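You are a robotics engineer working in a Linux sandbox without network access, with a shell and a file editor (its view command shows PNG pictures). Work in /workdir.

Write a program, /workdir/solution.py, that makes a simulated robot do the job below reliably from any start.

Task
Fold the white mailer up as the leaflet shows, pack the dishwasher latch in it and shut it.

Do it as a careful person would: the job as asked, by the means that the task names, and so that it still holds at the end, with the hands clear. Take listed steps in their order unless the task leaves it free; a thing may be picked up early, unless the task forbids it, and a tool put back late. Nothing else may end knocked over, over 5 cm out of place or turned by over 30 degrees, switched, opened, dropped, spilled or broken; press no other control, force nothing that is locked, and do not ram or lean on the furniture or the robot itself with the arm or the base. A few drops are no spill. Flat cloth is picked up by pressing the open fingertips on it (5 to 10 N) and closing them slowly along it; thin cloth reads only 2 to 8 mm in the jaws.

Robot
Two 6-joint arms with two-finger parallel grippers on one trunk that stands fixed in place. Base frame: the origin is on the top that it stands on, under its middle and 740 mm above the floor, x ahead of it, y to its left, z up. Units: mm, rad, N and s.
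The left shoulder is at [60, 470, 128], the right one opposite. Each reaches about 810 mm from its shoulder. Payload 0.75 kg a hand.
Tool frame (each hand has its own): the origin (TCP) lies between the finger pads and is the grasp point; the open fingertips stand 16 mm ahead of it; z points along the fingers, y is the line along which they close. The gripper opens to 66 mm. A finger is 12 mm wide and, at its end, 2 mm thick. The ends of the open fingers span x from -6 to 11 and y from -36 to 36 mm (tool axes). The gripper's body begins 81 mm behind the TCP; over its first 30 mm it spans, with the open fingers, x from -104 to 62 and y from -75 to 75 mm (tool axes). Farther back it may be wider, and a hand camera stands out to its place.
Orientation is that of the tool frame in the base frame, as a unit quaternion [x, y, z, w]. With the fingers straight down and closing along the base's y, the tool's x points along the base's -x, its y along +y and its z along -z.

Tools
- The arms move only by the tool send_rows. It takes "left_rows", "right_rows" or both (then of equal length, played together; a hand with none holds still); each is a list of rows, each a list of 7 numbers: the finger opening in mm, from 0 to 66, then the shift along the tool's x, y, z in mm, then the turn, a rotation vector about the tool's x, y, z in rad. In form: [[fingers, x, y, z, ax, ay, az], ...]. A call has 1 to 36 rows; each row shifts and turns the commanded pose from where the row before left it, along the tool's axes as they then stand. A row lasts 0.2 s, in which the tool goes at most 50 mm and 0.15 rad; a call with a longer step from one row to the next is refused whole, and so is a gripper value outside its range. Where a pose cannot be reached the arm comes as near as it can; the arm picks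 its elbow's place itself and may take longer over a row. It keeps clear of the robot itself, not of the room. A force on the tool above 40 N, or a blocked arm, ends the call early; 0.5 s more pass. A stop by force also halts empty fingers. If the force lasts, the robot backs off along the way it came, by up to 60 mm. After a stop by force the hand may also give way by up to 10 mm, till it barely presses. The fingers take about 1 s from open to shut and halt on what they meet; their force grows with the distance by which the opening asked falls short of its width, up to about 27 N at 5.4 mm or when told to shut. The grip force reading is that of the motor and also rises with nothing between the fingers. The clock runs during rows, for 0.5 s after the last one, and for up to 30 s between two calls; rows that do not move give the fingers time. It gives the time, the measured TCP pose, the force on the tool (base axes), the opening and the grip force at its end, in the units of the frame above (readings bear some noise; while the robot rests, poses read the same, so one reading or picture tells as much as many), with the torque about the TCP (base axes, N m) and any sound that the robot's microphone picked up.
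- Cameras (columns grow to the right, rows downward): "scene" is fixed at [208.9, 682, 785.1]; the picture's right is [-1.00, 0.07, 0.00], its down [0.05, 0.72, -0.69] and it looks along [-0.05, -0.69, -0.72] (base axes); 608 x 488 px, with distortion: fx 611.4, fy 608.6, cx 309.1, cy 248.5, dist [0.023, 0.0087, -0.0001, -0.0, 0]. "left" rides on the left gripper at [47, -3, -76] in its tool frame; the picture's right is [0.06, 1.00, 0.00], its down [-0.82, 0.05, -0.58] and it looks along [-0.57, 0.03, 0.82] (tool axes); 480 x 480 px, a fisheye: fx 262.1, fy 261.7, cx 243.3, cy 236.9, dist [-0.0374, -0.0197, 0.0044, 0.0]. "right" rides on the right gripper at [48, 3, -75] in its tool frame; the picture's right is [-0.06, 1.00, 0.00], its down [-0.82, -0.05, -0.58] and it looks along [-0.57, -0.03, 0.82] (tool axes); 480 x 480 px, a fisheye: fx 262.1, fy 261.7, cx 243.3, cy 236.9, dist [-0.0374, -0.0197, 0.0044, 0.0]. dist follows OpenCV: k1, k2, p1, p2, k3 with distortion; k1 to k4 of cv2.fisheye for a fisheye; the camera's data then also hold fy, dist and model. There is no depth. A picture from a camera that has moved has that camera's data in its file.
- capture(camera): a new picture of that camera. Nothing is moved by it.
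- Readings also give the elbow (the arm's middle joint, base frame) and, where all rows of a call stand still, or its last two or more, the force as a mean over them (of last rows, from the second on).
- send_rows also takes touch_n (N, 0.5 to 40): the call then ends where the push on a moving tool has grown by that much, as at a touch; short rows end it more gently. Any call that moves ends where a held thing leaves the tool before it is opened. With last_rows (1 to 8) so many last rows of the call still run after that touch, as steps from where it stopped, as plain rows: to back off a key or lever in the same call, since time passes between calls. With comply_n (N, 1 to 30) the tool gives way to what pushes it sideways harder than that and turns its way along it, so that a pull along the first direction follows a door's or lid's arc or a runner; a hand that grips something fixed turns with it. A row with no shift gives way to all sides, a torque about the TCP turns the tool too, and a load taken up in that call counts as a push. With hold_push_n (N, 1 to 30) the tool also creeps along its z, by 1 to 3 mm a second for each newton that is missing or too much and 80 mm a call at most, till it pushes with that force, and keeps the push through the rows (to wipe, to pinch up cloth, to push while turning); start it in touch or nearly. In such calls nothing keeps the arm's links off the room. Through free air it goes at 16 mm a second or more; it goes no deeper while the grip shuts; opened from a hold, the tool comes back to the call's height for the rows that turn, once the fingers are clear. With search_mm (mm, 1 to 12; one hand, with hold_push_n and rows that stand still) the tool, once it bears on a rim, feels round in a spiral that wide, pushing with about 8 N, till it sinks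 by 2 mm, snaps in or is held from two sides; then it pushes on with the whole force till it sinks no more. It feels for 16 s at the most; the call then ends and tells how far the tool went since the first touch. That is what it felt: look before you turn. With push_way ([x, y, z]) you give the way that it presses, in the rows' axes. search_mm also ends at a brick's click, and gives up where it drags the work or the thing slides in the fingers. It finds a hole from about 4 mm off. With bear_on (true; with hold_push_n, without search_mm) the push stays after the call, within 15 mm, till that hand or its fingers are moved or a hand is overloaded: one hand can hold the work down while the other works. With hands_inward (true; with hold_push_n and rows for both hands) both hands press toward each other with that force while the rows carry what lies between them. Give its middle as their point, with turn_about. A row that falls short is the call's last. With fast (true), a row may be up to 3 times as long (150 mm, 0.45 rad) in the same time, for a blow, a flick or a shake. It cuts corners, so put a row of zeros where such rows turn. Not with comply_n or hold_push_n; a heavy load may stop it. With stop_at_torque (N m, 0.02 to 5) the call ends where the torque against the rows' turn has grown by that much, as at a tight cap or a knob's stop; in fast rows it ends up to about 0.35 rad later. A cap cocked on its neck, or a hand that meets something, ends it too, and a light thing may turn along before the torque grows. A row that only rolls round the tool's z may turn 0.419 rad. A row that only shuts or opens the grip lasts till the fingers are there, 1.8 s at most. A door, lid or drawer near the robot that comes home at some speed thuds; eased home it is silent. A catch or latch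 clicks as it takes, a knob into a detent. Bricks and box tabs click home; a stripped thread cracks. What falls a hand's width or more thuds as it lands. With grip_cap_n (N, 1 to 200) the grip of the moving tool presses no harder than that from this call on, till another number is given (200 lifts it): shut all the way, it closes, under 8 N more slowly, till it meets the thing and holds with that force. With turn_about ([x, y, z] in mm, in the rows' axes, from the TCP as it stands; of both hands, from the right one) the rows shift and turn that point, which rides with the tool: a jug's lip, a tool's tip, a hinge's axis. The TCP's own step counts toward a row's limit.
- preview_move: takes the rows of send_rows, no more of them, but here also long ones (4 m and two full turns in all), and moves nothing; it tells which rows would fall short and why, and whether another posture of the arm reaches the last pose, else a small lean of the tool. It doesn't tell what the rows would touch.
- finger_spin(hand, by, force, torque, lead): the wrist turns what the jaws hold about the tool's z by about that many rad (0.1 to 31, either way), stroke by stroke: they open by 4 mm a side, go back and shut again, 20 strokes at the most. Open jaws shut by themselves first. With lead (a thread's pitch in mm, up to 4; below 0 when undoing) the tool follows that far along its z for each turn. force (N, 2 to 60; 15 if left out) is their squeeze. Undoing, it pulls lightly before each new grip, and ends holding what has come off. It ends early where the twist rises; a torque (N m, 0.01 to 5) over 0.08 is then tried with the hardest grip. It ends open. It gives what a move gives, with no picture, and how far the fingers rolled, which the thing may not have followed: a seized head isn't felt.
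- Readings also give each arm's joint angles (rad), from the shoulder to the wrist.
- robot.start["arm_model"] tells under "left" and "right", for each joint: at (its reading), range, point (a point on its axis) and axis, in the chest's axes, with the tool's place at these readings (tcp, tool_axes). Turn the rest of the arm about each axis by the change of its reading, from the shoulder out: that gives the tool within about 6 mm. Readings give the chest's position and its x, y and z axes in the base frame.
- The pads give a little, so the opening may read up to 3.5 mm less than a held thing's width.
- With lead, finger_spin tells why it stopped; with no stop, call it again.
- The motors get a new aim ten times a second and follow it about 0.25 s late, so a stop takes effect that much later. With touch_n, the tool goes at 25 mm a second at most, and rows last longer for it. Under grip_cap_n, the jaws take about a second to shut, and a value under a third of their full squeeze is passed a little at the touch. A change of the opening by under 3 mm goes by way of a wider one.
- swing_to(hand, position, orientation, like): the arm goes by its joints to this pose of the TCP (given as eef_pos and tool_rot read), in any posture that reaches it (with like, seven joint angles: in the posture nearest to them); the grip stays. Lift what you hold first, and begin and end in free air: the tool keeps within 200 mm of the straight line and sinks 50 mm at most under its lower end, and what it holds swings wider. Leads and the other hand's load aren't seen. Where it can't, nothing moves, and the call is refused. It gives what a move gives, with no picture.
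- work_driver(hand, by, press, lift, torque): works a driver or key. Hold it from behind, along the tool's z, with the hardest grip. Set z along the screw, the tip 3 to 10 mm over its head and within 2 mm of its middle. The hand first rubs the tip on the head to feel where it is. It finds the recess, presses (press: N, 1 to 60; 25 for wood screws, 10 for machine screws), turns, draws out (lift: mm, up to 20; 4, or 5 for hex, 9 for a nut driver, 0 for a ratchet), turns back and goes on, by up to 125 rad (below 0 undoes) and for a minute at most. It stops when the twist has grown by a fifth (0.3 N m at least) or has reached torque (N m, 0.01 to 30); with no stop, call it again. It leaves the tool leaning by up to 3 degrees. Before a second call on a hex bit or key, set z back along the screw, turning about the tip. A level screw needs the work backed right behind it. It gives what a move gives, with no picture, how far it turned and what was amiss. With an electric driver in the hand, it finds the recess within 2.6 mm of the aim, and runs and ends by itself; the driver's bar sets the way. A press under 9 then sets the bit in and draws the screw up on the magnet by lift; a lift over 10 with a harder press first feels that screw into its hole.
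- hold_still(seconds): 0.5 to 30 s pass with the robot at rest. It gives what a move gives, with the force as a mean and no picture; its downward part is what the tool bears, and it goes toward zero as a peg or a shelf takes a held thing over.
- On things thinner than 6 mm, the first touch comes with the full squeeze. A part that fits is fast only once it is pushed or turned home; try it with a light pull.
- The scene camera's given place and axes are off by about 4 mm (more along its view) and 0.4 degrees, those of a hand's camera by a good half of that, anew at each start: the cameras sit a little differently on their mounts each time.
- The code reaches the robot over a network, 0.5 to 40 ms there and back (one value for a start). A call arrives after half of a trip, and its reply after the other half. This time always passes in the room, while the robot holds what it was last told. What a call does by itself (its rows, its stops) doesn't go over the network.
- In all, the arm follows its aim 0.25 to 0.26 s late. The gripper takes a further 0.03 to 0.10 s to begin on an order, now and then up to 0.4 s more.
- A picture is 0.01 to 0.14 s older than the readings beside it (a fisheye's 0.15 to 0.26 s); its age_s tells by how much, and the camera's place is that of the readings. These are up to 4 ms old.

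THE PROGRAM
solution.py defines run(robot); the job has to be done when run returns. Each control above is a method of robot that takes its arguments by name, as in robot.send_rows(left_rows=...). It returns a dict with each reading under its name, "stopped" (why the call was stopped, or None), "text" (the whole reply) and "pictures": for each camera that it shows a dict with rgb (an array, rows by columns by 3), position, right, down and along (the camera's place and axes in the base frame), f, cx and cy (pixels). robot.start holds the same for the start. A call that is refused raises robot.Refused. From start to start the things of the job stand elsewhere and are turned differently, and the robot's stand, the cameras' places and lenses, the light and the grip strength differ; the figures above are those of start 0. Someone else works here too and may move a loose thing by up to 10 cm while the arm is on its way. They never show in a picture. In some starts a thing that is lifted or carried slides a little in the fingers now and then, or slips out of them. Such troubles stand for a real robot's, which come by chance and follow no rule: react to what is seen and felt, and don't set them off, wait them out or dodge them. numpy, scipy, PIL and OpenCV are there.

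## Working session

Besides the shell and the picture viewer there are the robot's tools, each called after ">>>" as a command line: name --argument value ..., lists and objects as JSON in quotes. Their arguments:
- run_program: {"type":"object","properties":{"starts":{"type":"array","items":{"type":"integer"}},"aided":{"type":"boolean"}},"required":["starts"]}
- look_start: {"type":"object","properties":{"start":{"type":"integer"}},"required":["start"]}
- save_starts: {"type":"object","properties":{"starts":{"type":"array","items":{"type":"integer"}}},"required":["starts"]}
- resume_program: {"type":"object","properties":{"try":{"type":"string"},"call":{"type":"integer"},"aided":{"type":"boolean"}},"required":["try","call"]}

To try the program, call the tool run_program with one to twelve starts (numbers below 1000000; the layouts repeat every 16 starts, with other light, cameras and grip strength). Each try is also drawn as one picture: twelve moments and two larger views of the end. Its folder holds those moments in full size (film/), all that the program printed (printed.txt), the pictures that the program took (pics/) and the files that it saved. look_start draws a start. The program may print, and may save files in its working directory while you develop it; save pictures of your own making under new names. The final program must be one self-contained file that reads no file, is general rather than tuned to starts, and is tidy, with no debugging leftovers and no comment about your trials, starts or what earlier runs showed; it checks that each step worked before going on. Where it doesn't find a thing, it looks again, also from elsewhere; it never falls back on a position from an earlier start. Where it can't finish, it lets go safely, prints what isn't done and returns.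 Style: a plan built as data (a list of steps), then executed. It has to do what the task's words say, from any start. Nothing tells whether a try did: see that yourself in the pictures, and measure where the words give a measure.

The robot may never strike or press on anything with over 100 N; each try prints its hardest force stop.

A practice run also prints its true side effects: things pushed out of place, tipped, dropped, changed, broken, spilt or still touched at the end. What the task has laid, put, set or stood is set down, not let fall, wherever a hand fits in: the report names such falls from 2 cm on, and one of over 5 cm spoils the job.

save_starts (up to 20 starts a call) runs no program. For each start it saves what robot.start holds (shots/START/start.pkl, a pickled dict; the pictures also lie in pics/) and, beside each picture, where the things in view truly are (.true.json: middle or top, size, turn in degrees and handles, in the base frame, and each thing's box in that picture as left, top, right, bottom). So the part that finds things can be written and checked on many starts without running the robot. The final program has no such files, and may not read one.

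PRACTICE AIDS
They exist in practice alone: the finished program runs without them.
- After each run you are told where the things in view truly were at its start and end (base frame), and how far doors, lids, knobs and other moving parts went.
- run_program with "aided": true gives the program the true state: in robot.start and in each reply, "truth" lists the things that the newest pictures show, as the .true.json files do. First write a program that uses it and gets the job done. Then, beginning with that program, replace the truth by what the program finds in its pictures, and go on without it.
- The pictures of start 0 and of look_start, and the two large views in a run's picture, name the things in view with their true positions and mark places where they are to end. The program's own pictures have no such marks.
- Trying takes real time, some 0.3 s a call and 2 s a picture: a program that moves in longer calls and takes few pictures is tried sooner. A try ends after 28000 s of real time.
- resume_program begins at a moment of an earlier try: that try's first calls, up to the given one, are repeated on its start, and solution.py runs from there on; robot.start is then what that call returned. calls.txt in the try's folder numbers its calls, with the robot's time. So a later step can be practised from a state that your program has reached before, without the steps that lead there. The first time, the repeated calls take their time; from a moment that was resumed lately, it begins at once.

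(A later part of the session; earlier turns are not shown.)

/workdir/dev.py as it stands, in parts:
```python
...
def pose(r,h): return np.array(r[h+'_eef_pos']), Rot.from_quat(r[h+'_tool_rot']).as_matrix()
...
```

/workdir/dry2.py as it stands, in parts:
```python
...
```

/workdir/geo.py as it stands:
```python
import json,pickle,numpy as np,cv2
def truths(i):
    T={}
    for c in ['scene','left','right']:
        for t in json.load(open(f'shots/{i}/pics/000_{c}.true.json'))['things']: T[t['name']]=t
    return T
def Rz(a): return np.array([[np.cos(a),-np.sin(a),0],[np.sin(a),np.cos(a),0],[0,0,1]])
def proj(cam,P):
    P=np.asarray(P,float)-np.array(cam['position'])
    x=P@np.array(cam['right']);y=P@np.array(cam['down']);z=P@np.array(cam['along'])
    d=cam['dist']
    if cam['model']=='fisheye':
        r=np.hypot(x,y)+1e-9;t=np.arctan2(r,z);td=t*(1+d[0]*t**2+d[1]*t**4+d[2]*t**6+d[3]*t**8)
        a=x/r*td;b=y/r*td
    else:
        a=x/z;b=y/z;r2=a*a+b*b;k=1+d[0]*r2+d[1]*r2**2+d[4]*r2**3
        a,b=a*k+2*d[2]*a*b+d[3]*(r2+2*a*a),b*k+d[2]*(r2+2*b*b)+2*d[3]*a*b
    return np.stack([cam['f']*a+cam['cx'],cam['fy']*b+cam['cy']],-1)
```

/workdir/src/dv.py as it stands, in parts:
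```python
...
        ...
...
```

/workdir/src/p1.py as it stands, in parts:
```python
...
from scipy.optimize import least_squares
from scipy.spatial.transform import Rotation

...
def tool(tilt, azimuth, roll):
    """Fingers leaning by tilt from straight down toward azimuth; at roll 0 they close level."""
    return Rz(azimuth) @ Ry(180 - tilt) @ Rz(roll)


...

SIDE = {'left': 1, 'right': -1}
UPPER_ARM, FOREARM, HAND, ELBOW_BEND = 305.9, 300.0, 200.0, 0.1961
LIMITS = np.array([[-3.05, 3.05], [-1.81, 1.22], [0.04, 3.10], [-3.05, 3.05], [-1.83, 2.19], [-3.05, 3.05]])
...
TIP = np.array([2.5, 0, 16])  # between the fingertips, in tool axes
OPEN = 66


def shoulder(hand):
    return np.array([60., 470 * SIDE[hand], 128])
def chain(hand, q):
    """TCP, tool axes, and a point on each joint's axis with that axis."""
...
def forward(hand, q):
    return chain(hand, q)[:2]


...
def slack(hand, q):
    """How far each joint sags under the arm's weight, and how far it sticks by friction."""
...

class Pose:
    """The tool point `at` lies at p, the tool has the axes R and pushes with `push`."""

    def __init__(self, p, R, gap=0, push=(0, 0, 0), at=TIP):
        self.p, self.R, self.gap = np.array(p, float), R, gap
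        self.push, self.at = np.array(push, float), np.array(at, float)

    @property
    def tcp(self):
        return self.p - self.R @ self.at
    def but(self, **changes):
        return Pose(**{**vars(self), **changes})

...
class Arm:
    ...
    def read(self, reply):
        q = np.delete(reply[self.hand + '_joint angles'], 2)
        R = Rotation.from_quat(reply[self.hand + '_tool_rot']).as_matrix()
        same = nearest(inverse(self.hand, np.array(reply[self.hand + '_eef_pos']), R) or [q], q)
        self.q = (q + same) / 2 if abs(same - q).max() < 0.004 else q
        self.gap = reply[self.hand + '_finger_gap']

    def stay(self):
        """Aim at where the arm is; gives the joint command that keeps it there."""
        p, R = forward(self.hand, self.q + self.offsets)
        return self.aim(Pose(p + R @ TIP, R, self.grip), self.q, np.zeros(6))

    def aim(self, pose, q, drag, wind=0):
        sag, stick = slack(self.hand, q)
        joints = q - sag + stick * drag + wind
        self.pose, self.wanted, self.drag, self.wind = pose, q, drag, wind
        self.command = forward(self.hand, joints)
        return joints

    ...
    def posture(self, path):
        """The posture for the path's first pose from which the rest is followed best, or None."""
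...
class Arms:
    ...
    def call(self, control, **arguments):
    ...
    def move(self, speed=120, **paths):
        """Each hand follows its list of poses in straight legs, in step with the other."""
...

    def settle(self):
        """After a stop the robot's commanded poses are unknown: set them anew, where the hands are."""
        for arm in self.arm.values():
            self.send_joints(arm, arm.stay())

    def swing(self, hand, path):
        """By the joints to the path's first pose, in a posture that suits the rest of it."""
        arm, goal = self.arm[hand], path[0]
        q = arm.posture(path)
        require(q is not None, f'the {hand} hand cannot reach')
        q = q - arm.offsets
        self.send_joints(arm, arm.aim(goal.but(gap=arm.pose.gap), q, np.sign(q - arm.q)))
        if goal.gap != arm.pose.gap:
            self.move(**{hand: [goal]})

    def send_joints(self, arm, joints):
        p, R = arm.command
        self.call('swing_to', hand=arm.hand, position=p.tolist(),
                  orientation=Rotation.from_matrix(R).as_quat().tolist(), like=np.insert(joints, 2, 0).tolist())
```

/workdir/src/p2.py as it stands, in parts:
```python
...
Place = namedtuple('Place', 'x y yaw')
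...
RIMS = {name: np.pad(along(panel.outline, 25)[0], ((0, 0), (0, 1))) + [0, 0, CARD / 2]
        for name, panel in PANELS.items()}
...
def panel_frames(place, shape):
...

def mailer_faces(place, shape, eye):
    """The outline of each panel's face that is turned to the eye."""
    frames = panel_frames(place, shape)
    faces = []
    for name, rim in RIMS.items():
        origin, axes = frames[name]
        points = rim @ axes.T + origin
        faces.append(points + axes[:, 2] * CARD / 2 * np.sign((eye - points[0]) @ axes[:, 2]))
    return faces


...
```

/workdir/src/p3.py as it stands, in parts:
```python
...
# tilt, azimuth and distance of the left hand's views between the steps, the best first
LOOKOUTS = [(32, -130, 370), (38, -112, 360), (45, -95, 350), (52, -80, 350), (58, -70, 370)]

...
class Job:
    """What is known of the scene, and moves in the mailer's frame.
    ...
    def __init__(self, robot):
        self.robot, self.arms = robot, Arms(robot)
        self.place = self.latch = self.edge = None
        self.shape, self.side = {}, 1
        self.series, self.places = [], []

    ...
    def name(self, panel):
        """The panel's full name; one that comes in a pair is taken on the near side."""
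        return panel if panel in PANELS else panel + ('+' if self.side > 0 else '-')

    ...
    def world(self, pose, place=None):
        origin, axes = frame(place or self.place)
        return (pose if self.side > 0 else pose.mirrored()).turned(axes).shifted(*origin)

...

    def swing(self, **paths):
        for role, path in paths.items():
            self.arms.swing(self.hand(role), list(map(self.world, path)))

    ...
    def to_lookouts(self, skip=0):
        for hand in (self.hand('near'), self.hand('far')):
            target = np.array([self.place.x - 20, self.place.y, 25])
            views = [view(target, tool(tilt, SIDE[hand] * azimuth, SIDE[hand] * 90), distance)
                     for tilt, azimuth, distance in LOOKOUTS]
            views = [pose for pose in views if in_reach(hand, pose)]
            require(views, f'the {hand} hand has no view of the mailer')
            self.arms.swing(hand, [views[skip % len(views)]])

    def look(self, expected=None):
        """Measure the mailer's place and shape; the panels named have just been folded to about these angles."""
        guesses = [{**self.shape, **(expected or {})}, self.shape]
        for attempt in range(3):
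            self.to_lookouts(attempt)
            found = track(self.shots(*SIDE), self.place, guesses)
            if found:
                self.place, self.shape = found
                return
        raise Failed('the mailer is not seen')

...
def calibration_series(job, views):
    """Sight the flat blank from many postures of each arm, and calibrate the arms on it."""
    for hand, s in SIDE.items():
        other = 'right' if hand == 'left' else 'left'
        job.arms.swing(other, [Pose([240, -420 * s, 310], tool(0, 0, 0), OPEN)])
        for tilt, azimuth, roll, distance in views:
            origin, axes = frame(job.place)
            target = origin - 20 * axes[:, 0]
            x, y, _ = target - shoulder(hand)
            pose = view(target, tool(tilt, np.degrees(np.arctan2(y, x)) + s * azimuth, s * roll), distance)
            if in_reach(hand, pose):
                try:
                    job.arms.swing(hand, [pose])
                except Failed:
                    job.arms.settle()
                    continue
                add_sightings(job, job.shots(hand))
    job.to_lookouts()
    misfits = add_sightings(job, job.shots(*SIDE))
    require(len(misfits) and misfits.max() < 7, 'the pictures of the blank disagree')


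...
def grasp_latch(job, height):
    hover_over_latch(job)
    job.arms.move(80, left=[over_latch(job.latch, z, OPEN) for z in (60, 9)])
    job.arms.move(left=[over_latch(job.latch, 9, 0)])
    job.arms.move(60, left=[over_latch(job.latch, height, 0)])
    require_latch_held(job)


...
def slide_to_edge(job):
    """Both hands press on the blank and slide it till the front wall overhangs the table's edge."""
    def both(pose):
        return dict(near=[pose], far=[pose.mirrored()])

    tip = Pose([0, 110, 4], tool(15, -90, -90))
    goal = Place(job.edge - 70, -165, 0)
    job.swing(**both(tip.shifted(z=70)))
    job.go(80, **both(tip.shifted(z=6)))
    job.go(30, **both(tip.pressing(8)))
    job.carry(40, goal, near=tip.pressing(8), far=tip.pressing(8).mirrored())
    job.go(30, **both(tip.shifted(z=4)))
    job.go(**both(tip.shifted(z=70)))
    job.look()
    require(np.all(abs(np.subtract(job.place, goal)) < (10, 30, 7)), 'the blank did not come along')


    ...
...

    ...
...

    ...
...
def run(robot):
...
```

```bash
    grip = side_grip if by == 'side' else lambda *a: front_grip(job.angle('front'), *a)
    goal = Place(*goal)._replace(x=min(goal[0], job.edge - 60))
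    hand = job.hand('near')
    job.arms.swing(hand, [job.world(grip(110, 38)), job.world(grip()), job.world(grip(), goal)])
    job.go(near=[grip(36, 38)])
    job.go(near=[grip()])
    job.go(40, near=[grip().shifted(z=8)])
    job.carry(80, goal, near=grip().shifted(z=8))
    job.go(30, near=[grip()])
    job.go(near=[grip(36, 38), grip(110, 38)])
    job.look()
    require(np.all(abs(np.subtract(job.place, goal)) < (15, 15, 7)), 'the mailer did not come along')


def fold_back(job):
    """With the blank tilted by its front wall, a finger goes under the lid and folds the back wall up."""
    def under(angle, force=0, y=None):
        gap, y = np.interp(angle, [20, 80], [OPEN, 36]), y or np.interp(angle, [40, 100], [90, 72])
        R = tool(58, -90, -90) @ Rz(-np.clip(angle, 0, 90))
        c, s = heading(angle)
        up = np.array([s, 0, c])
        slope = np.tan(np.arcsin(heading(58)[0] * max(c, 0)))  # of the finger's flank, which meets the wing's edge
        return Pose([-56.5 - 112 * c, y, 1.5 + 112 * s] - up * (1.5 + (123 - y) * slope), R, gap, force * up,
                    finger(R, -up, gap))

    def low(y, z):
        return under(0).but(p=[-168, y, z])

    def grip(*arguments):
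        return front_grip(job.angle('front'), *arguments).mirrored()

    tilted = rolled(grip(), 9, -123, 21)
    job.swing(near=[low(140, 60), low(140, 8), *map(under, range(20, 140, 20))], far=[grip(110, 40), grip(), tilted])
    job.go(near=[low(140, 8)], far=[grip(36, 40)])
    job.go(far=[grip()])
    job.go(40, far=[tilted])
    job.go(60, near=[low(90, 8), low(90, 14)])
    job.go(40, far=[grip()])
    job.go(far=[grip(36, 40), grip(85, 40)])
    on_base, on_side = Pose([10, -45, 4], tool(20, 80, 180), 40), Pose([17, -122, 4], tool(32, 90, 180), 34)
    job.swing(far=[on_base.shifted(z=96), on_base])
    job.hold_down('far', on_base)
    job.go(60, near=[under(angle, 2) for angle in (20, 40, 60, 82)])
    job.arms.wait(15)
    job.go(60, near=[under(60), under(36)])
    job.go(far=[on_side.shifted(y=77, z=11), on_side.shifted(z=21)])  # makes room for the lid to come over
    job.hold_down('far', on_side)
    job.go(60, near=[under(angle, 2) for angle in (50, 65, 80, 100, 115, 130)] + [under(142, 3)])
    job.arms.wait(25)
    job.go(60, near=[under(angle) for angle in (130, 110, 90, 78)])
    job.go(near=[under(78, y=160)], far=[on_side.shifted(z=6), on_side.shifted(y=-48, z=96)])
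    job.go(far=[on_side.shifted(73, -108, 136)])


ON_BASE = Pose([3, -19, 4], tool(25, 118, 195))
ABOVE_BASE = [ON_BASE.shifted(z=6), ON_BASE.shifted(z=26), ON_BASE.shifted(y=-24, z=106)]


def hold_base(job):
    job.swing(far=[ABOVE_BASE[-1], ON_BASE])
    job.hold_down('far', ON_BASE)


def fold_ears(job):
    """A fingertip sweeps each ear far inward, so that it springs back to square."""
    turns = [0, 45, 90, 130, 170]
    ears = [('front', 1, 157, [75, 80, 85, 95, 110], [32, 32, 34, 36, 42]),
            ('back', -1, 150, [95, 65, 58, 45, 42], [42, 38, 36, 34, 38])]
    hold_base(job)
    for wall, sign, farthest, azimuths, tilts in ears:
        def against(turn, force=0):
            c, s = heading(turn)
            out = np.array([sign * c, s, 0])
            lean = 17 / np.tan(np.radians(job.angle(wall)))
            return Pose([sign * (56.5 + lean - 38 * s), 90 + 38 * c, 17] + 5 * out,
                        tool(np.interp(turn, turns, tilts), np.interp(turn, turns, azimuths) - 180, 180), 0, -force * out)

        beside = against(-25).shifted(y=45)
        job.swing(near=[beside.shifted(z=70), against(0), against(90), against(170)])
        job.go(near=[beside.shifted(z=10), against(-20)])
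        job.go(60, near=[against(turn, 2 + (turn > 90)) for turn in (*range(0, 150, 15), farthest)])
        job.arms.wait(10)
        job.go(80, near=[*map(against, range(150, 89, -15)), against(80).shifted(y=90, z=30)])
    behind = Pose([-115, 108, 105], tool(50, -90, 180))  # the back wall has given way: push it upright by the wing
    job.go(near=[behind.shifted(95, 62), behind.shifted(0, 62), behind])
    job.go(60, near=[behind.shifted(63), behind.shifted(30), behind.shifted(30, 62), behind.shifted(115, 92)])
    job.go(far=ABOVE_BASE)


def under_side(angle, reach, force=0, tilt=50, x=10):
    """The outer finger of the open hand under the outer side wall."""
    R = tool(tilt, -90, -90)
    y, z = [93.4, 1.5] + reach * heading(angle) - 1.5 * heading(angle + 90)
    return Pose([x, y, z], R, OPEN, [0, *force * heading(angle + 90)], finger(R, [0, 1, 0], OPEN))


def crease_side(job, by):
    """With the blank tilted, a finger goes under the side wall; the hand grips it there and creases its top."""
    def grip(*arguments):
        return (side_grip(*arguments) if by == 'side' else front_grip(job.angle('front'), *arguments)).mirrored()

    def astride(wall, top, gap=0, back=-1):
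        y, z = [93.4, 1.5] + 51 * heading(wall) + back * heading(top)
        return Pose([10, y, z], tool(90 - top, -90, -90), gap)

    upright = grip() if by == 'side' else front_grip(88).mirrored()
    tilted = rolled(upright, 8, -95, 2) if by == 'side' else rolled(upright, 6, -201, 2)
    job.swing(far=[grip(100, 40), grip()],
              near=[under_side(15, 150, tilt=40), under_side(5, 70), under_side(90, 42, tilt=55), astride(60, 100)])
    job.go(far=[grip(36, 40)], near=[under_side(3, 125)])
    job.go(far=[grip()])
    job.go(40, far=[tilted])
    job.go(60, near=[under_side(5, 75)])
    job.go(40, far=[upright])
    job.go(far=[upright.but(gap=40), upright.but(gap=40).shifted(z=64)])
    hold_base(job)
    job.go(60, near=[under_side(20, 62, 1), astride(27, 40, 36)])
    job.go(near=[astride(27, 40)])
    job.go(60, near=[astride(22, 65), astride(14, 90), astride(8, 113)])
    job.arms.wait(8)
    job.go(60, near=[astride(20, 108), astride(40, 104), astride(55, 108), astride(35, 96)])
    job.go(near=[astride(28, 88, 36), astride(28, 88, 36, 85)])
    job.go(far=ABOVE_BASE)


def roll_side_over(job):
    """The outer finger raises the side wall, the other rolls its inner half over; a press locks the tabs."""
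    def jaws(inner, outer, gap, push):
        dy, dz = np.subtract(inner, outer)
        R, width = tool(np.degrees(np.arctan2(dz, -dy)), -90, -90), np.hypot(dy, dz)
        return Pose([10, *outer], R, width if gap is None else gap, [0, *push], finger(R, [0, 1, 0], width))

    def rolling(wall, bend, push, reach=21, gap=None):
        hinge = np.array([93.4, 1.5])
        outer = hinge + reach * heading(wall) + 1.5 * heading(wall - 90)
        knee = hinge + 51 * heading(wall) + 6.7 * heading(wall + min(bend, 100))
        y, z = knee + 31 * heading(wall + bend) + 1.5 * heading(wall + bend - 90)
        return jaws((y, max(z, outer[1])), outer, gap, push)

    def pinch(y, z, gap, push=(0, 0)):
        return jaws((y - max(gap, 10), z), (y, z), gap, push)

    outside = under_side(0, 0).but(p=[10, 155, 12])
    on_top = Pose([10, 90, 54], tool(0, -90, -90))
    job.swing(near=[outside.shifted(y=45, z=90), outside, under_side(88, 42), pinch(96, 9, 27)])
    hold_base(job)
    job.go(near=[outside.shifted(y=45, z=63), outside])
    job.go(60, near=[under_side(14, 43)] + [under_side(angle, 42, 4) for angle in (30, 45, 60, 75, 88)])
    job.go(40, near=[rolling(86, 64, (-5, 0), 40, 46), rolling(85, 82, (-3, -4), 35, 46),
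                     rolling(84, 98, (-1, -8), gap=46), rolling(84, 120, (-1, -9))])
    job.go(far=ABOVE_BASE)
    clicks = job.arms.clicks
    job.go(40, near=[pinch(96, 21, 27, (-4, -7)), pinch(96, 9, 27, (-4, -8)), pinch(94, 9, 0, (-3, -3))])
    job.arms.wait(2)
    closed = job.gap('near') < 11
    job.go(40, near=[pinch(102, 10, 24)])
    job.go(near=[pinch(102, 72, 24), on_top.shifted(z=18), on_top.shifted(z=6)])
    if closed:
        job.go(20, near=[on_top.pressing(2), on_top.pressing(28)])
    job.go(near=[on_top.shifted(z=6), on_top.shifted(z=56)])
    require(closed, 'the inner wall did not lie against the outer one')


def fold_wing(job):
    """A fingertip sweeps the lid's wing far inward, so that it springs back to a little past square."""
    def against(turn, force=0):
        c, s = heading(turn)
        out, turns = np.array([-c, s, 0]), [0, 45, 90, 130, 170]
        lean = 93.5 / np.tan(np.radians(job.angle('back')))
        R = tool(np.interp(turn, turns, [68, 68, 66, 64, 62]), np.interp(turn, turns, [112, 95, 75, 60, 45]) - 180, 180)
        return Pose([-56 - lean + 29 * s, 82 + 29 * c, 95] + 4.5 * out, R, 0, -force * out)

    holder = Pose([4, -25, 4], tool(14, 160, 168))
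    above = [holder.shifted(z=6), holder.shifted(z=26), holder.shifted(16, 0, 106)]
    job.swing(far=[above[-1], holder])
    job.hold_down('far', holder)
    job.swing(near=[against(-30).shifted(y=60), against(0), against(90), against(160)])
    job.go(near=[against(-25)])
    job.go(50, near=[against(turn, 6) for turn in (*range(0, 151, 15), 162)])
    job.arms.wait(20)
    job.go(80, near=[*map(against, range(150, 74, -15)), against(75).shifted(y=80)])
    job.go(far=above)


def pack_latch(job):
    def inside(z, gap=0):
        return job.world(Pose([-2 + 0.2 * (z - 17), 0, z], Ry(15) @ tool(0, -90, 0), gap))

    grasp_latch(job, 85)
    job.arms.move(left=[over_latch(job.latch, 85, 0).toward(inside(85), 0.5).shifted(x=30), inside(85)])
    require_latch_held(job)
    job.arms.move(40, left=[inside(16)])
    job.arms.move(80, left=[inside(16, 48), inside(110, 48)])


ON_RIM = Pose([5, 89, 54], tool(42, -90, -90))
ABOVE_RIM = [ON_RIM.shifted(z=6), ON_RIM.shifted(y=18, z=46)]


def lid_edge(lid):
    """x and z of the hinge between the lid and its tuck flap."""
    return [-56, 52.7] + 110.3 * heading(90 - lid)


def lid_lean(job):
    return job.angle('back') + job.angle('lid') - 90


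def crease_lid(job):
    """The hand grips the tuck flap, creases it, and with it the lid's hinge."""
    def astride(tuck, lid=lid_lean(job), gap=0, back=-1, force=0):
        x, z = lid_edge(lid) + back * heading(90 - lid - tuck)
        return Pose([x, -45, z], tool(lid + tuck, 180, 90), gap).pressing(force)

    tuck = job.angle('tuck')
    job.swing(near=[ABOVE_RIM[-1], ON_RIM], far=[astride(tuck + 5, gap=40, back=70), *map(astride, (0, 60, 110))])
    job.hold_down('near', ON_RIM, 22)
    job.go(far=[astride(tuck + 3, gap=40, back=10), astride(tuck, gap=40)])
    job.go(far=[astride(tuck)])
    job.go(60, far=[astride(turn, force=6) for turn in (30, 60, 95) if turn > tuck])
    job.go(60, far=[astride(100 - lid, lid, force=3) for lid in (10, 20, 30, 40, 48, 58)])
    job.arms.wait(5)
    job.go(80, far=[astride(42, 45), astride(42, 28)])
    job.go(far=[astride(42, 28, 30), astride(42, 28, 30, 60)], near=ABOVE_RIM)


def shut_lid(job):
    """The front finger bends the tuck flap in behind the front wall, then the other presses the lid home."""
    def on_lid(lid, clear=0):
        return lid_edge(lid) - 40 * heading(90 - lid) + (1.5 + clear) * heading(180 - lid)

    def guiding(lid, tuck, clear=5, back=0, loaded=True, extra=0):
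        down, out = heading(90 - lid - tuck), heading(180 - lid - tuck)
        tip = lid_edge(lid) + 33 * down + 1.5 * out
        dx, dz = tip - on_lid(lid, clear)
        R, gap = tool(np.degrees(np.arctan2(-dz, dx)), 180, 90), min(OPEN, np.hypot(dx, dz))
        # the force that balances the moments in both creases, within what friction bears
        tuck_moment, lid_moment = np.clip((tuck - 43) * 7, 0, 280), np.clip((lid - 26) * 10, 0, 290)
        normal, (c, s) = tuck_moment / 33, heading(tuck)
        shear = np.clip(((lid_moment - tuck_moment) / 110 - normal * c) / s, -0.6 * normal, 0.6 * normal)
        fx, fz = loaded * (shear * down - normal * out) - extra * heading(180 - lid)
        return Pose([tip[0], -35, tip[1]] - back * R[:, 2], R, gap, [fx, 0, fz], finger(R, [1, 0, 0], gap))

    def pressing(lid, force, tilt=0, gap=62, clear=0):
        (x, z), R = on_lid(lid, clear), tool(tilt, 180, 90)
        return Pose([x, -35, z], R, gap, at=finger(R, [-1, 0, 0], gap)).pressing(force)

    lid, tuck = lid_lean(job), job.angle('tuck')
    path = [guiding(*angles) for angles in ((32, 46), (44, 56), (50, 70), (53, 85), (55, 100), (57, 116), (65, 116),
                                            (70, 114))]
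    job.swing(near=[ABOVE_RIM[-1], ON_RIM], far=[guiding(lid, tuck, 8, 60, False), *path])
    job.hold_down('near', ON_RIM, 22)
    job.go(60, far=[guiding(lid, tuck, 8, 8, False)])
    job.go(40, far=path + [guiding(72, 110, -1, extra=2), pressing(75, 5, 5, 50), pressing(80, 6), pressing(90, 14)])
    job.arms.wait(25)
    job.go(40, far=[pressing(90, 0, clear=7)])
    job.go(far=[pressing(90, 0, clear=80)], near=ABOVE_RIM)


# ---------------------------------------------------------------- the plan

# `folds` gives, for each panel that the step folds, the least, the usual and the greatest angle that it may rest at.
Step = namedtuple('Step', 'title action side arguments folds', defaults=(1, {}, {}))
WALL, EAR = (65, 84, 110), (60, 90, 120)
CREASED = {'outer': (8, 20, 60), 'top': (30, 58, 110)}
LOCKED = {'outer': (80, 90, 100), 'top': (70, 88, 105), 'inner': (75, 92, 110)}
PLAN = [
    Step('find the mailer and the latch', find_mailer),
    Step('put the latch aside', put_latch_aside),
    Step('slide the blank to the edge of the table', slide_to_edge),
    Step('refine the calibration', refine_calibration),
    Step('fold the front wall up', fold_front, -1, folds={'front': WALL}),
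    Step('turn the lid to the right hand', move_mailer, -1, dict(goal=(215, -110, 40), by='front')),
    Step('fold the back wall up', fold_back, -1, folds={'back': WALL}),
    Step('turn the left side to the hands', move_mailer, -1, dict(goal=(215, -110, -25), by='front')),
    Step('fold the left ears in', fold_ears, 1, folds={'front ear': EAR, 'back ear': EAR}),
    Step('crease the left wall', crease_side, 1, dict(by='front'), CREASED),
    Step('roll the left wall over', roll_side_over, 1, folds=LOCKED),
    Step('turn the right side to the hands', move_mailer, 1, dict(goal=(222, -5, 25), by='side')),
    Step('fold the right ears in', fold_ears, -1, folds={'front ear': EAR, 'back ear': EAR}),
    Step('crease the right wall', crease_side, -1, dict(by='side'), CREASED),
    Step('roll the right wall over', roll_side_over, -1, folds=LOCKED),
    Step('fold the right wing in', fold_wing, -1, folds={'wing': (75, 95, 130)}),
    Step('turn the left side to the hands', move_mailer, 1, dict(goal=(195, -35, -25), by='side')),
    Step('fold the left wing in', fold_wing, 1, folds={'wing': (75, 95, 130)}),
    Step('pack the latch', pack_latch),
    Step('crease the lid', crease_lid, folds={'lid': (10, 26, 50), 'tuck': (25, 43, 70)}),
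    Step('shut the lid', shut_lid, folds={'lid': (83, 90, 100), 'tuck': (60, 90, 120)}),
]


def perform(job, step):
    job.side = step.side
    step.action(job, **step.arguments)
    if step.folds:
        job.look({job.name(panel): usual for panel, (_, usual, _) in step.folds.items()})
    for panel, (least, _, greatest) in step.folds.items():
        require(least <= job.angle(panel) <= greatest, f'the {panel} panel rests at {job.angle(panel):.0f} degrees')


def run(robot):
    job = Job(robot)
    for number, step in enumerate(PLAN):
        try:
            perform(job, step)
        except Failed as trouble:
            print(f'{step.title}: {trouble}')
            job.back_off()
            print('Not done:', '; '.join(left.title for left in PLAN[number:]))
            return
    print('The latch is packed and the mailer is shut.')
E
cat > src/dv.py <<'E'


# ======== DEV wrapper
import pickle as _pk, time as _tm, os as _os
_LOG=open('log.txt','a')
def log(*a): print(*a,file=_LOG,flush=True)
_NAMES={'front wall':'front','back wall':'back','lid':'lid','tuck flap':'tuck'}
for _s,_k in(('left','-'),('right','+')):
    for _a,_b in(('front ear','front ear'),('back ear','back ear'),('outer wall','outer'),('wall top','top'),('inner wall','inner'),('lid wing','wing')): _NAMES[f'{_s} {_a}']=_b+_k
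_AB=lambda k:''.join(w[0] for w in k.rstrip('+-').split()).upper()+k[len(k.rstrip('+-')):] if k not in('tuck',) else 'Tk'
def _sh(s): return ' '.join(f'{_AB(k)}{v:.0f}' for k,v in s.items() if abs(v)>=2.5)
def _I(v,d=0): return '('+' '.join(f'{x:.{d}f}' for x in v)+')'
class _Robot:
    def __init__(s,robot,base): s.robot=robot; s.n=base; s.start=robot.start; s.Refused=robot.Refused; s.place=None; s.shape={}; s.latch=None; s.tilt=0; s.fresh=set(); s.see(robot.start)
    def see(s,r):
        for t in r.get('truth') or []:
            n=t['name']
            if n=='white mailer': s.place=np.array([*t['centre'][:2],(t['yaw']+90)%360-180]); s.tilt=t.get('tilt',0)
            elif n=='dishwasher latch': s.latch=[*t['centre'],t['yaw']]
            elif n[13:] in _NAMES and 'now' in t: s.shape[_NAMES[n[13:]]]=t['now']
    def __getattr__(s,k):
        def f(**kw):
            s.n+=1
            try: r=getattr(s.robot,k)(**kw)
            except s.Refused as e: log('   refused',s.n,k,str(e)[:150]); raise
            s.see(r)
            if r.get('stopped'): log('   STOP',s.n,r['stopped'][:120])
            if r.get('heard'): log('   heard',s.n,r['heard'])
            return r
        return f
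_D=dict(looks=[],off=np.zeros(3),n=0)
def _state(job): return (_I(job.robot.place)+(f' t{job.robot.tilt}' if job.robot.tilt else '')+' '+_sh(job.robot.shape)) if job.robot.place is not None else ''
_go=Job.go
def _go2(job,speed=120,**paths):
    _go(job,speed,**paths)
    M=Rz(job.place.yaw); log('     go',job.robot.n,*[r[0]+_I(M.T@job.arms.arm[job.hand(r)].miss()*[1,job.side,1])+f'g{job.gap(r):.1f}' for r in paths],_state(job))
Job.go=_go2
_track=globals().get('track')
def track(shots,place,guesses,*a):
    job=_D['job']; R=job.robot; t0=_tm.time()
    rec=dict(call=R.n,title=_D['title'],place=tuple(place),guesses=guesses,true=(R.place,dict(R.shape)),edge=job.edge,shots=[(s.arm.hand,s.q,s.arm.offsets,s.arm.mount,s.lens) for s in shots])
    _pk.dump(rec,open(f'look{R.n:03d}.pkl','wb'))
    found=_track(shots,place,guesses,*a) if _track else None
    if found: log('   saw',R.n,_I(found[0]),_sh(found[1]),f'{_tm.time()-t0:.1f}s')
    else: log('   saw nothing',R.n)
    if R.place is not None:
        log('   true',_state(job),'err',_I(np.subtract(found[0],R.place),1) if found else '')
        if TRUTH: return Place(*(R.place+_D['off'])),{**guesses[0],**R.shape}
    return found
_cs=calibration_series
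def calibration_series(job,views):
    n=len(sum(job.series,[]))
    try: _cs(job,views)
    finally:
        _,m=calibrate(job.arms.arm,job.series,job.places)
        log('   calib',len(m),'views, misfit max %.1f'%m.max(),_I(job.place,1),*[_I(np.degrees(a.offsets),1) for a in job.arms.arm.values()])
        if job.robot.place is not None: _D['off']=np.subtract(job.place,job.robot.place); log('   err',_I(_D['off'],1))
_sl=search_latch
def search_latch(shot,near=None):
    r=_sl(shot,near); log('   latch',_D['job'].robot.n,'%.2f'%r[0],_I(r[1]),'true',_D['job'].robot.latch); return r
_perform=perform
def perform(job,step):
    i=[s is step for s in PLAN].index(True); _D['title']=step.title
    if i==STOP_AT: raise SystemExit
    log(f'-- {i} {step.title}, after call {job.robot.n}',f'edge {job.edge}' if i==1 else '')
    slim=lambda g:Sighting(_Slim(g.shot),*g[1:])
    _pk.dump(dict(call=job.robot.n,place=job.place and tuple(job.place),shape=job.shape,latch=job.latch and tuple(job.latch),edge=job.edge,off=_D['off'],places=[tuple(p) for p in job.places],
        series=[[(g.shot.arm.hand,g.shot.q,g.shot.given,g.camera,g.weight) for g in s] for s in job.series],cal={h:(a.offsets,a.mount) for h,a in job.arms.arm.items()}),open(f'state{i:02d}.pkl','wb')) if not _os.path.exists(f'state{i:02d}.pkl') else None
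    try: _perform(job,step)
    except Failed as e: log('   FAILED',job.robot.n,e,_state(job)); raise
_init=Job.__init__
def _init2(job,robot):
    _init(job,robot); _D['job']=job
    if RESUME:
        S=_pk.load(open(RESUME,'rb')); job.robot.n=S['call']
        job.place=S['place'] and Place(*S['place']); job.shape=S['shape']; job.latch=S['latch'] and Place(*S['latch']); job.edge=S['edge']; _D['off']=S['off']; job.places=[Place(*p) for p in S['places']]
        for h,a in job.arms.arm.items(): a.offsets,a.mount=S['cal'][h]
        def mk(h,q,given,cam,w): s=Shot.__new__(Shot); s.arm,s.q,s.given=job.arms.arm[h],q,given; return Sighting(s,cam,w)
        job.series=[[mk(*g) for g in s] for s in S['series']]
        job.arms.settle(); del PLAN[:0]
Job.__init__=_init2
_run=run
def run(robot):
    global perform
    first=int(RESUME[-6:-4]) if RESUME else 0; inner=perform
    perform=lambda job,step: inner(job,step) if [s is step for s in PLAN].index(True)>=first else None
    try: _run(_Robot(robot,0))
    except SystemExit: pass
    log('-- end after call',_D['job'].robot.n,_state(_D['job']))
E
cat > mk.sh <<'E'
#!/bin/bash
# mk.sh final | mk.sh TRUTH(0/1) STOP_AT [RESUME state file]
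cd /workdir
cat src/p1.py src/p2.py $(ls src/p2b.py 2>/dev/null) src/p3.py > solution.py
[ "$1" = final ] && exit
r=None; [ -n "$3" ] && r="'/workdir/$3'" && python3 -c "import pickle;print('resume at call',pickle.load(open($r,'rb'))['call'])"
echo "TRUTH=$1; STOP_AT=${2:-99}; RESUME=$r" >> solution.py; cat src/dv.py >> solution.py
E
chmod +x mk.sh
cat > dry2.py <<'E'
"""dry2.py START [edge]: the plan against a kinematic fake robot"""
import sys,pickle,os,numpy as np,coll,model
from geo import truths
exec(''.join(open(f'/workdir/src/{f}.py').read() for f in('p1','p2','p3')))
JOINT_GIVE=JOINT_GIVE*0
def _grid(p):
    a,b=p.min(0),p.max(0); g=np.stack(np.meshgrid(*[np.linspace(a[i]+.01,b[i]-.01,int((b[i]-a[i])/6)+2) for i in(0,1)]),-1).reshape(-1,2); g=g[model.inside(p,g)]; return np.c_[g,np.full(len(g),1.5)]
GRID={n:_grid(p.outline) for n,p in PANELS.items()}
LOW=[]
class Fake:
    class Refused(Exception): pass
    def __init__(s,i):
        s.start=pickle.load(open(f'/workdir/shots/{i}/start.pkl','rb')); s.r=dict(s.start); s.n=0; s.tag=''
        s.q={h:np.delete(s.r[h+'_joint angles'],2) for h in SIDE}; s.cmd={h:forward(h,s.q[h]) for h in SIDE}; s.shape=None
    def set(s,h,near=None):
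        sol=inverse(h,*s.cmd[h])
        if not sol: print(s.tag,'cmd out of reach',h,s.cmd[h][0]); return
        q=nearest(sol,s.q[h] if near is None else near); q=q+slack(h,q)[0]; s.q[h]=q; p,R=forward(h,q)
        s.r[h+'_eef_pos']=p.tolist(); s.r[h+'_tool_rot']=Rotation.from_matrix(R).as_quat().tolist(); s.r[h+'_joint angles']=np.insert(q,2,0).tolist()
    def check(s,out,hands,card):
        def note(k,v,lim):
            if v[0]<lim: out[k]=min(out.get(k,(99,)),v)
        a={h:(*forward(h,s.q[h]),s.r[h+'_finger_gap']) for h in SIDE}; note('hands',coll.hands(*a['left'],*a['right']),10)
        for h in hands:
            p,R,g=a[h]; _,_,names,B=coll.cl(g); note(h[0]+' table',coll.table(p,R,g),5)
            pole=np.array([[-.27*z,0,z] for z in range(0,500,15)]); d=coll.sdf((pole-p)@R,B).min()-np.where(1,30,47); note(h[0]+' pole',(d,''),15)
            if not card:
                note(h[0]+' sing',(abs(np.degrees(s.q[h][4])),''),10); note(h[0]+' limit',(np.degrees(leeway(s.q[h])),str(np.minimum(s.q[h]-LIMITS[:,0],LIMITS[:,1]-s.q[h]).argmin())),6)
                P=coll.cl(g)[0]@R.T+p; LOW.extend((s.tag,*x) for x in P[P[:,2]<28][::7]); continue
            F=panel_frames(job.place,s.shape or job.shape)
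            for n,P in GRID.items():
                Q=(P@F[n][1].T+F[n][0]-p)@R; Q=Q[np.linalg.norm(Q-[0,0,-60],axis=1)<200]
                if len(Q): d=coll.sdf(Q,B).min(0)-1.5; note(h[0]+' '+n,(d.min(),names[d.argmin()]),15)
    def tell(s,kind,out):
        if out: print(f'  {s.tag} {kind} {s.n}:','; '.join(f'{k} {v[1]} {v[0]:.0f}' for k,v in out.items()))
    def send_rows(s,**kw):
        s.n+=1; out={}; hands=[h for h in SIDE if h+'_rows' in kw]
        for i in range(len(kw[hands[0]+'_rows'])):
            for h in hands:
                r=kw[h+'_rows'][i]; assert np.linalg.norm(r[1:4])<=50 and np.linalg.norm(r[4:])<=.15,r
                p,R=s.cmd[h]; s.cmd[h]=(p+R@r[1:4],R@rot(r[4:])); s.set(h); s.r[h+'_finger_gap']=r[0]
            if i%2: s.check(out,hands,False)
        s.tell('rows',out); return dict(s.r)
    def swing_to(s,hand,position,orientation,like):
        s.n+=1; q0=s.q[hand]; s.cmd[hand]=(np.array(position),Rotation.from_quat(orientation).as_matrix()); s.set(hand,np.delete(like,2)); q1=s.q[hand]; out={}
        a,b=forward(hand,q0)[0],forward(hand,q1)[0]
        for f in np.linspace(0,1,14)[1:]:
            s.q[hand]=q0+f*(q1-q0); s.check(out,[hand],True); p=forward(hand,s.q[hand])[0]
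            if min(a[2],b[2])-p[2]>45: out['sinks']=(min(a[2],b[2])-p[2],'')
            t=np.clip((p-a)@(b-a)/((b-a)@(b-a)+1e-9),0,1)
            if np.linalg.norm(a+t*(b-a)-p)>180: out['wide']=(np.linalg.norm(a+t*(b-a)-p),'')
        s.tell(f'SWING {hand[0]}',out); return dict(s.r)
    def hold_still(s,seconds): s.n+=1; return dict(s.r)
i=int(sys.argv[1]); f=Fake(i); T=truths(i); job=Job(f); m,l=T['white mailer'],T['dishwasher latch']
job.place=Place(*m['centre'][:2],(m['yaw']+90)%360-180); job.latch=Place(*l['centre'][:2],(l['yaw']+135)%180-135); job.edge=float(sys.argv[2]); job.places=[job.place]; job.series=[[]]
require=lambda c,t:None if c or not('reach' in t or 'limit' in t or 'view' in t) else (_ for _ in()).throw(Failed(t))
Job.shots=lambda job,*h:[None]; search_latch=lambda s,near=None:(1,job.latch); track=lambda shots,place,guesses,*a:(place,guesses[0])
N=[0]
def add_sightings(job,shots): N[0]+=1; return np.zeros(1)
def _fm(job): survey(job,0); calibration_series(job,CALIBRATION_VIEWS)
PLAN[0]=PLAN[0]._replace(action=_fm)
_look=Job.look
def _lk(job,expected=None,*a):
    f.shape={**job.shape,**(expected or {})}; _look(job,expected,*a); f.shape=None
Job.look=_lk
last=int(sys.argv[3]) if len(sys.argv)>3 else 99
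for k,step in enumerate(PLAN[:last]):
    f.tag=f'{k} {step.action.__name__}'; N[0]=0
    try: perform(job,step)
    except Failed as e: print('FAIL',f.tag,e)
    if N[0]: print(' ',f.tag,N[0],'views')
print('dry done',f.n,'calls'); pickle.dump(LOW,open('/workdir/tmp/low.pkl','wb'))
E
time python3 dry2.py 9 366
```

```text
  0 _fm SWING l 5: wide  187
  0 _fm SWING l 6: wide  186
  0 _fm SWING r 15: wide  183
  0 _fm SWING r 16: wide  186
  0 _fm SWING r 24: hands L.rail-R.block -11; wide  195
  0 _fm 19 views
  2 slide_to_edge SWING r 34: wide  182
  3 refine_calibration SWING l 49: wide  187
  3 refine_calibration SWING r 54: wide  188; sinks  66
  3 refine_calibration 10 views
  4 fold_front rows 64: r table finger1_4 -7
  5 move_mailer SWING r 80: hands L.finger1_8-R.rail -6; wide  184
  6 fold_back SWING r 83: wide  214; sinks  60
  6 fold_back SWING r 106: sinks  57; wide  205
  7 move_mailer SWING r 110: hands L.finger1_0-R.wrist -17; wide  195
  7 move_mailer rows 111: hands L.finger1_0-R.wrist -17
  7 move_mailer rows 112: hands L.finger1_0-R.wrist -16
  7 move_mailer rows 113: hands L.finger1_0-R.wrist 7
  7 move_mailer rows 115: hands L.finger1_1-R.wrist 4
  7 move_mailer SWING r 118: wide  197; hands L.eye-R.finger1_0 7
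  8 fold_ears SWING r 121: hands L.rail-R.finger1_1 -0; wide  183
  8 fold_ears SWING r 141: wide  196; hands L.rail-R.finger1_0 5
  9 crease_side SWING r 143: hands L.eye-R.finger1_1 -1; wide  193
  9 crease_side rows 150: r limit 5 4
  9 crease_side rows 151: r limit 5 3
  9 crease_side SWING r 165: wide  196; hands L.finger1_10-R.finger1_0 4
  10 roll_side_over SWING r 168: wide  184
  10 roll_side_over SWING r 184: wide  196; hands L.finger1_9-R.finger1_0 5
  11 move_mailer SWING l 194: wide  191
  12 fold_ears SWING l 197: hands L.finger-1_0-R.rail -6; wide  190
  12 fold_ears SWING r 201: wide  185
  12 fold_ears SWING r 215: wide  208
  12 fold_ears SWING l 217: hands L.finger1_0-R.rail -0; wide  182
  13 crease_side SWING l 219: hands L.finger-1_0-R.rail -9; wide  195
  13 crease_side SWING r 221: wide  181
  13 crease_side SWING r 239: wide  184
  13 crease_side SWING l 241: wide  182; hands L.finger1_0-R.rail 3
  14 roll_side_over SWING r 243: wide  181
  14 roll_side_over SWING l 244: wide  190
  14 roll_side_over SWING r 258: wide  195
  14 roll_side_over SWING l 260: wide  182; hands L.finger1_0-R.rail -2
  15 fold_wing SWING l 262: hands L.finger-1_0-R.eye -3; wide  202
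  15 fold_wing SWING r 266: r wing- finger-1_0 15
  15 fold_wing SWING l 275: wide  201; hands L.finger1_0-R.rail 8
  16 move_mailer SWING l 277: hands L.finger-1_0-R.rail -9; wide  196
  16 move_mailer SWING l 285: hands L.finger-1_0-R.rail -16; wide  194
  17 fold_wing SWING r 288: hands L.eye-R.finger1_1 -2; wide  199
  17 fold_wing SWING r 301: wide  196; hands L.finger1_9-R.finger-1_0 10
  18 pack_latch SWING l 303: wide  183
  18 pack_latch rows 307: hands L.wrist-R.finger-1_4 -3
  18 pack_latch rows 308: hands L.wrist-R.finger-1_3 0
  18 pack_latch rows 309: hands L.wrist-R.finger-1_7 -4
  19 crease_lid SWING l 310: hands L.block-R.finger-1_0 -0
  19 crease_lid SWING r 312: wide  216
  19 crease_lid SWING l 323: wide  184
  19 crease_lid SWING r 325: sinks  74; wide  184
  20 shut_lid SWING l 327: wide  184; l lid finger-1_4 12; l tuck finger-1_4 14; l wing+ finger-1_0 -0
  20 shut_lid SWING r 329: wide  184; hands L.rail-R.finger1_0 6; r pole  -2
  20 shut_lid rows 332: r pole  10
  20 shut_lid SWING l 337: wide  184; hands L.finger1_0-R.block -8
  20 shut_lid SWING r 339: hands L.finger1_8-R.block -7; wide  204
dry done 340 calls
real	0m7.441s
user	0m7.217s
sys	0m0.260s
```

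```bash
cd /workdir; python3 - <<'E'
s=open('src/p1.py').read()
s=s.replace('''class Pose:
''','''def hull(hand, q, gap):
    """Centres and radii of balls that enclose the hand and the forearm."""
    p, R, points, _ = chain(hand, q)
    half = [(2, gap / 2 + 2, 10, 8), (2, gap / 2 + 8, -15, 17), (2, gap / 2 + 16, -48, 27), (-5, 45, -88, 35)]
    balls = np.array(half + [(x, -y, z, r) for x, y, z, r in half]
                     + [(-75, 0, -110, 48), (47, 0, -88, 30), (0, 0, -130, 42)])
    return np.vstack([p + balls[:, :3] @ R.T, np.linspace(points[2], points[3], 6)]), np.r_[balls[:, 3], [45] * 6]


def legs(hand, start, end):
    """The swing between two postures, cut into legs that stay near a straight line."""
    track = np.array([forward(hand, q)[0] for q in np.linspace(start, end, 9)])
    bulge = np.linalg.norm(track - np.linspace(track[0], track[-1], 9), axis=1).max()
    if bulge < 170 and track[:, 2].min() > track[[0, -1], 2].min() - 40:
        return [end]
    middle = start + 0.45 * (end - start)
    return legs(hand, start, middle) + legs(hand, middle, end)


class Pose:
''',1)
a=s.index('    def settle(self):')
s=s[:a]+'''    def settle(self):
        """After a stop the robot's commanded poses are unknown: set them anew, where the hands are."""
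        for hand, arm in self.arm.items():
            self.send_joints(hand, arm.stay())

    def swing(self, hand, path, obstacles):
        """By the joints to the path's first pose, in a posture that suits the rest of it."""
        arm, goal = self.arm[hand], path[0]
        q = arm.posture(path)
        require(q is not None, f'the {hand} hand cannot reach')
        q = q - arm.offsets
        route = self.route(hand, q, obstacles)
        stations = [arm.q] + [station for a, b in zip(route, route[1:]) for station in legs(hand, a, b)]
        for station in stations[1:-1]:
            self.send_joints(hand, station - slack(hand, station)[0])
        self.send_joints(hand, arm.aim(goal.but(gap=arm.pose.gap), q, np.sign(q - stations[-2])))
        if goal.gap != arm.pose.gap:
            self.move(**{hand: [goal]})

    def route(self, hand, goal, obstacles):
        """The postures on the clearest way to the goal: straight, or by way of the arm drawn up or aside."""
        arm, other = self.arm[hand], self.arm[OTHER[hand]]
        centres, radii = hull(other.hand, other.q + other.offsets, other.gap)
        centres, radii = np.vstack([centres, POLE, obstacles]), np.r_[radii, [25] * len(POLE), [4] * len(obstacles)]

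        def clearance(route):
            balls = [hull(hand, q + arm.offsets, arm.gap) for a, b in zip(route, route[1:])
                     for q in np.linspace(a, b, 12)[1:]][:-1]
            return min(min((cdist(own, centres) - size[:, None] - radii).min(), (own[:, 2] - size).min())
                       for own, size in balls)

        def detours(q):
            return [[], [np.maximum(q - [0, 0.22, 0, 0, 0, 0], LIMITS[:, 0])], [np.r_[ASIDE, q[3:]]]]

        routes = [[arm.q, *first, *second, goal] for first in detours(arm.q) for second in detours(goal)]
        if clearance(routes[0]) > 20:
            return routes[0]
        return max(routes, key=lambda route: min(clearance(route), 20) - 2 * len(route))

    def send_joints(self, hand, joints):
        p, R = forward(hand, joints)
        self.call('swing_to', hand=hand, position=p.tolist(), orientation=Rotation.from_matrix(R).as_quat().tolist(),
                  like=np.insert(joints, 2, 0).tolist())
'''
s=s.replace("from scipy.spatial.transform","from scipy.spatial.distance import cdist\nfrom scipy.spatial.transform")
s=s.replace("SIDE = {'left': 1, 'right': -1}\n","SIDE, OTHER = {'left': 1, 'right': -1}, {'left': 'right', 'right': 'left'}\n")
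s=s.replace("OPEN = 66\n","OPEN = 66\nASIDE = (0.45, -0.05, 1.45)  # shoulder and elbow joints that hold the hand high and out of the way\nPOLE = np.array([(-0.27 * z, 0, z) for z in range(0, 500, 25)])  # the robot's trunk\n")
open('src/p1.py','w').write(s)

s=open('src/p2.py').read()
s=s.replace('''def mailer_faces(''','''def mailer_points(place, shape):
    frames = panel_frames(place, shape)
    return np.vstack([rim @ frames[name][1].T + frames[name][0] for name, rim in RIMS.items()])


def mailer_faces(''')
open('src/p2.py','w').write(s)

s=open('src/p3.py').read()
s=s.replace("job.arms.swing(","job.swing_hand(")
s=s.replace("self.arms.swing(self.hand(role), list(map(self.world, path)))","self.swing_hand(self.hand(role), list(map(self.world, path)))")
s=s.replace("self.arms.swing(hand, [views","self.swing_hand(hand, [views")
s=s.replace('''    def swing(self, **paths):''','''    def swing_hand(self, hand, path):
        obstacles = [mailer_points(self.place, shape) for shape in (self.shape, self.expected) if self.place]
        self.arms.swing(hand, path, np.vstack([np.zeros((0, 3)), *obstacles]))

    def stand_aside(self, hand):
        self.swing_hand(hand, [Pose([260, 400 * SIDE[hand], 260], tool(0, 0, 0), OPEN)])

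    def swing(self, **paths):''')
s=s.replace("self.shape, self.side = {}, 1","self.shape, self.expected, self.side = {}, {}, 1")
s=s.replace('''    def look(self, expected=None):
        """Measure the mailer's place and shape; the panels named have just been folded to about these angles."""
        guesses = [{**self.shape, **(expected or {})}, self.shape]
''','''    def look(self):
        """Measure the mailer's place and shape."""
''').replace("self.place, guesses)","self.place, [self.expected, self.shape])")
s=s.replace('''        other = 'right' if hand == 'left' else 'left'
        job.swing_hand(other, [Pose([240, -420 * s, 310], tool(0, 0, 0), OPEN)])
''','''        job.stand_aside(OTHER[hand])
''')
s=s.replace("SIDE[hand] * azimuth, SIDE[hand] * 90)","SIDE[hand] * azimuth, SIDE[hand] * -135)")
s=s.replace("LOOKOUTS = [(32, -130, 370), (38, -112, 360), (45, -95, 350), (52, -80, 350), (58, -70, 370)]","LOOKOUTS = [(36, -125, 400), (40, -110, 390), (46, -95, 380), (52, -80, 370), (58, -70, 380)]")
s=s.replace('''    step.action(job, **step.arguments)
    if step.folds:
        job.look({job.name(panel): usual for panel, (_, usual, _) in step.folds.items()})
''','''    job.expected = {**job.shape, **{job.name(panel): usual for panel, (_, usual, _) in step.folds.items()}}
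    step.action(job, **step.arguments)
    if step.folds:
        job.look()
''')
s=s.replace("guiding(lid, tuck, 8, 60, False)","guiding(lid, tuck, 8, 45, False)")
s=s.replace("    hand = job.hand('near')\n    job.swing_hand(hand, [job.world(grip(110","    job.stand_aside(job.hand('far'))\n    job.swing_hand(job.hand('near'), [job.world(grip(110")
s=s.replace("    grasp_latch(job, 85)\n","    job.stand_aside('right')\n    grasp_latch(job, 85)\n")
open('src/p3.py','w').write(s)
s=open('dry2.py').read()
a=s.index('_look=Job.look'); b=s.index('last=int')
s=s[:a]+'''_look=Job.look
def _lk(job):
    f.shape=job.expected; _look(job); f.shape=None
Job.look=_lk
'''+s[b:]
open('dry2.py','w').write(s)
E
python3 -c "
exec(open('src/p1.py').read()); print(chain('left',np.r_[ASIDE,0,1.5,0])[2][3])"; time python3 dry2.py 9 366
```

```text
[366.3033667 322.0386071 481.6311961]
  0 _fm 19 views
  3 refine_calibration 10 views
  4 fold_front rows 72: r table finger1_4 -7
  9 crease_side rows 161: r limit 5 4
  9 crease_side rows 162: r limit 5 3
  20 shut_lid SWING l 349: l lid finger-1_5 14; l wing+ finger-1_0 1
  20 shut_lid SWING r 352: r pole  4
  20 shut_lid rows 355: r pole  14
dry done 364 calls
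real	0m7.345s
user	0m7.447s
sys	0m0.092s
```

```bash
cd /workdir; sed -i 's/ABOVE_RIM = \[ON_RIM.shifted(z=6), ON_RIM.shifted(y=18, z=46)\]/ABOVE_RIM = [ON_RIM.shifted(z=6), ON_RIM.shifted(y=45, z=46)]/' src/p3.py; for a in "12 269" "14 405" "0 324" "8 255" "13 350" "11 330"; do echo "== $a"; python3 dry2.py $a | grep -v "fold_front rows.*table\|crease_side rows.*limit 5 [345]"; done
```

```text
== 12 269
  0 _fm 18 views
  3 refine_calibration 9 views
  20 shut_lid SWING r 347: r pole  4
  20 shut_lid rows 350: r pole  14
dry done 359 calls
== 14 405
  0 _fm 19 views
  3 refine_calibration 10 views
FAIL 4 fold_front the right hand cannot reach
FAIL 5 move_mailer the right hand cannot reach
FAIL 6 fold_back the left hand cannot reach
FAIL 7 move_mailer the right hand cannot reach
FAIL 8 fold_ears the left hand cannot reach
FAIL 9 crease_side the right hand cannot reach
  10 roll_side_over SWING r 85: r base finger1_0 14
FAIL 10 roll_side_over the left hand cannot reach
FAIL 11 move_mailer the left hand cannot reach
FAIL 12 fold_ears the left hand cannot reach
FAIL 13 crease_side the left hand cannot reach
FAIL 14 roll_side_over the left hand cannot reach
FAIL 15 fold_wing the left hand cannot reach
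FAIL 16 move_mailer the left hand cannot reach
FAIL 17 fold_wing the left hand cannot reach
FAIL 18 pack_latch the left hand cannot reach
  19 crease_lid SWING r 110: r table rail -11; r tuck finger1_3 11
  19 crease_lid rows 111: r table rail -11
  19 crease_lid rows 114: r table rail -25
  19 crease_lid rows 115: r table rail -25
  19 crease_lid rows 116: r table rail -1
FAIL 19 crease_lid the right hand cannot reach
FAIL 20 shut_lid the right hand cannot reach
dry done 117 calls
== 0 324
  0 _fm 21 views
  3 refine_calibration 10 views
  20 shut_lid SWING r 352: r pole  4
  20 shut_lid rows 355: r pole  14
dry done 364 calls
== 8 255
  0 _fm 19 views
  3 refine_calibration 10 views
  4 fold_front rows 69: l pole  14
  6 fold_back rows 109: l pole  4
  6 fold_back rows 113: l pole  6
  9 crease_side rows 160: r limit 5 2
  9 crease_side rows 161: r limit 5 1
  20 shut_lid SWING r 349: r pole  4
  20 shut_lid rows 352: r pole  14
dry done 361 calls
== 13 350
  0 _fm 21 views
  3 refine_calibration 10 views
  20 shut_lid SWING r 345: r pole  4
  20 shut_lid rows 348: r pole  14
dry done 357 calls
== 11 330
  0 _fm 19 views
  3 refine_calibration 10 views
  20 shut_lid SWING r 352: r pole  4
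  20 shut_lid rows 355: r pole  14
dry done 364 calls<string>:996: RuntimeWarning: divide by zero encountered in scalar divide
<string>:167: RuntimeWarning: invalid value encountered in matmul
<string>:1091: RuntimeWarning: divide by zero encountered in scalar divide
<string>:1163: RuntimeWarning: invalid value encountered in scalar divide
```

```bash
cd /workdir; python3 - <<'E'
s=open('src/p3.py').read()
s=s.replace("goal = Place(job.edge - 70, -165, 0)","goal = Place(job.edge - np.interp(job.edge, [260, 410], [58, 88]), -165, 0)")
s=s.replace("job.edge - 60))","job.edge - 55))")
open('src/p3.py','w').write(s)
E
for a in "14 410" "14 425"; do echo "== $a"; python3 dry2.py $a 7 2>&1| grep -v "fold_front rows.*table\|crease_side rows.*limit 5 [345]" | head -5; done; ./mk.sh 1 7
```

```text
== 14 410
  0 _fm 19 views
  3 refine_calibration 10 views
dry done 122 calls
== 14 425
  0 _fm 19 views
  3 refine_calibration 10 views
FAIL 4 fold_front the right hand cannot reach
FAIL 5 move_mailer the right hand cannot reach
FAIL 6 fold_back the left hand cannot reach
```

```bash
cd /workdir; ./mk.sh 1 99
cat > l.sh <<'E'
#!/bin/bash
# l.sh RUNGLOB [regex to keep]
for d in /workdir/runs/$1; do echo "=== $(basename $d)"; grep -E "${2:-.}" $d/log.txt | cut -c1-${3:-200}; done
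E
chmod +x l.sh
```

```text
(no output)
```

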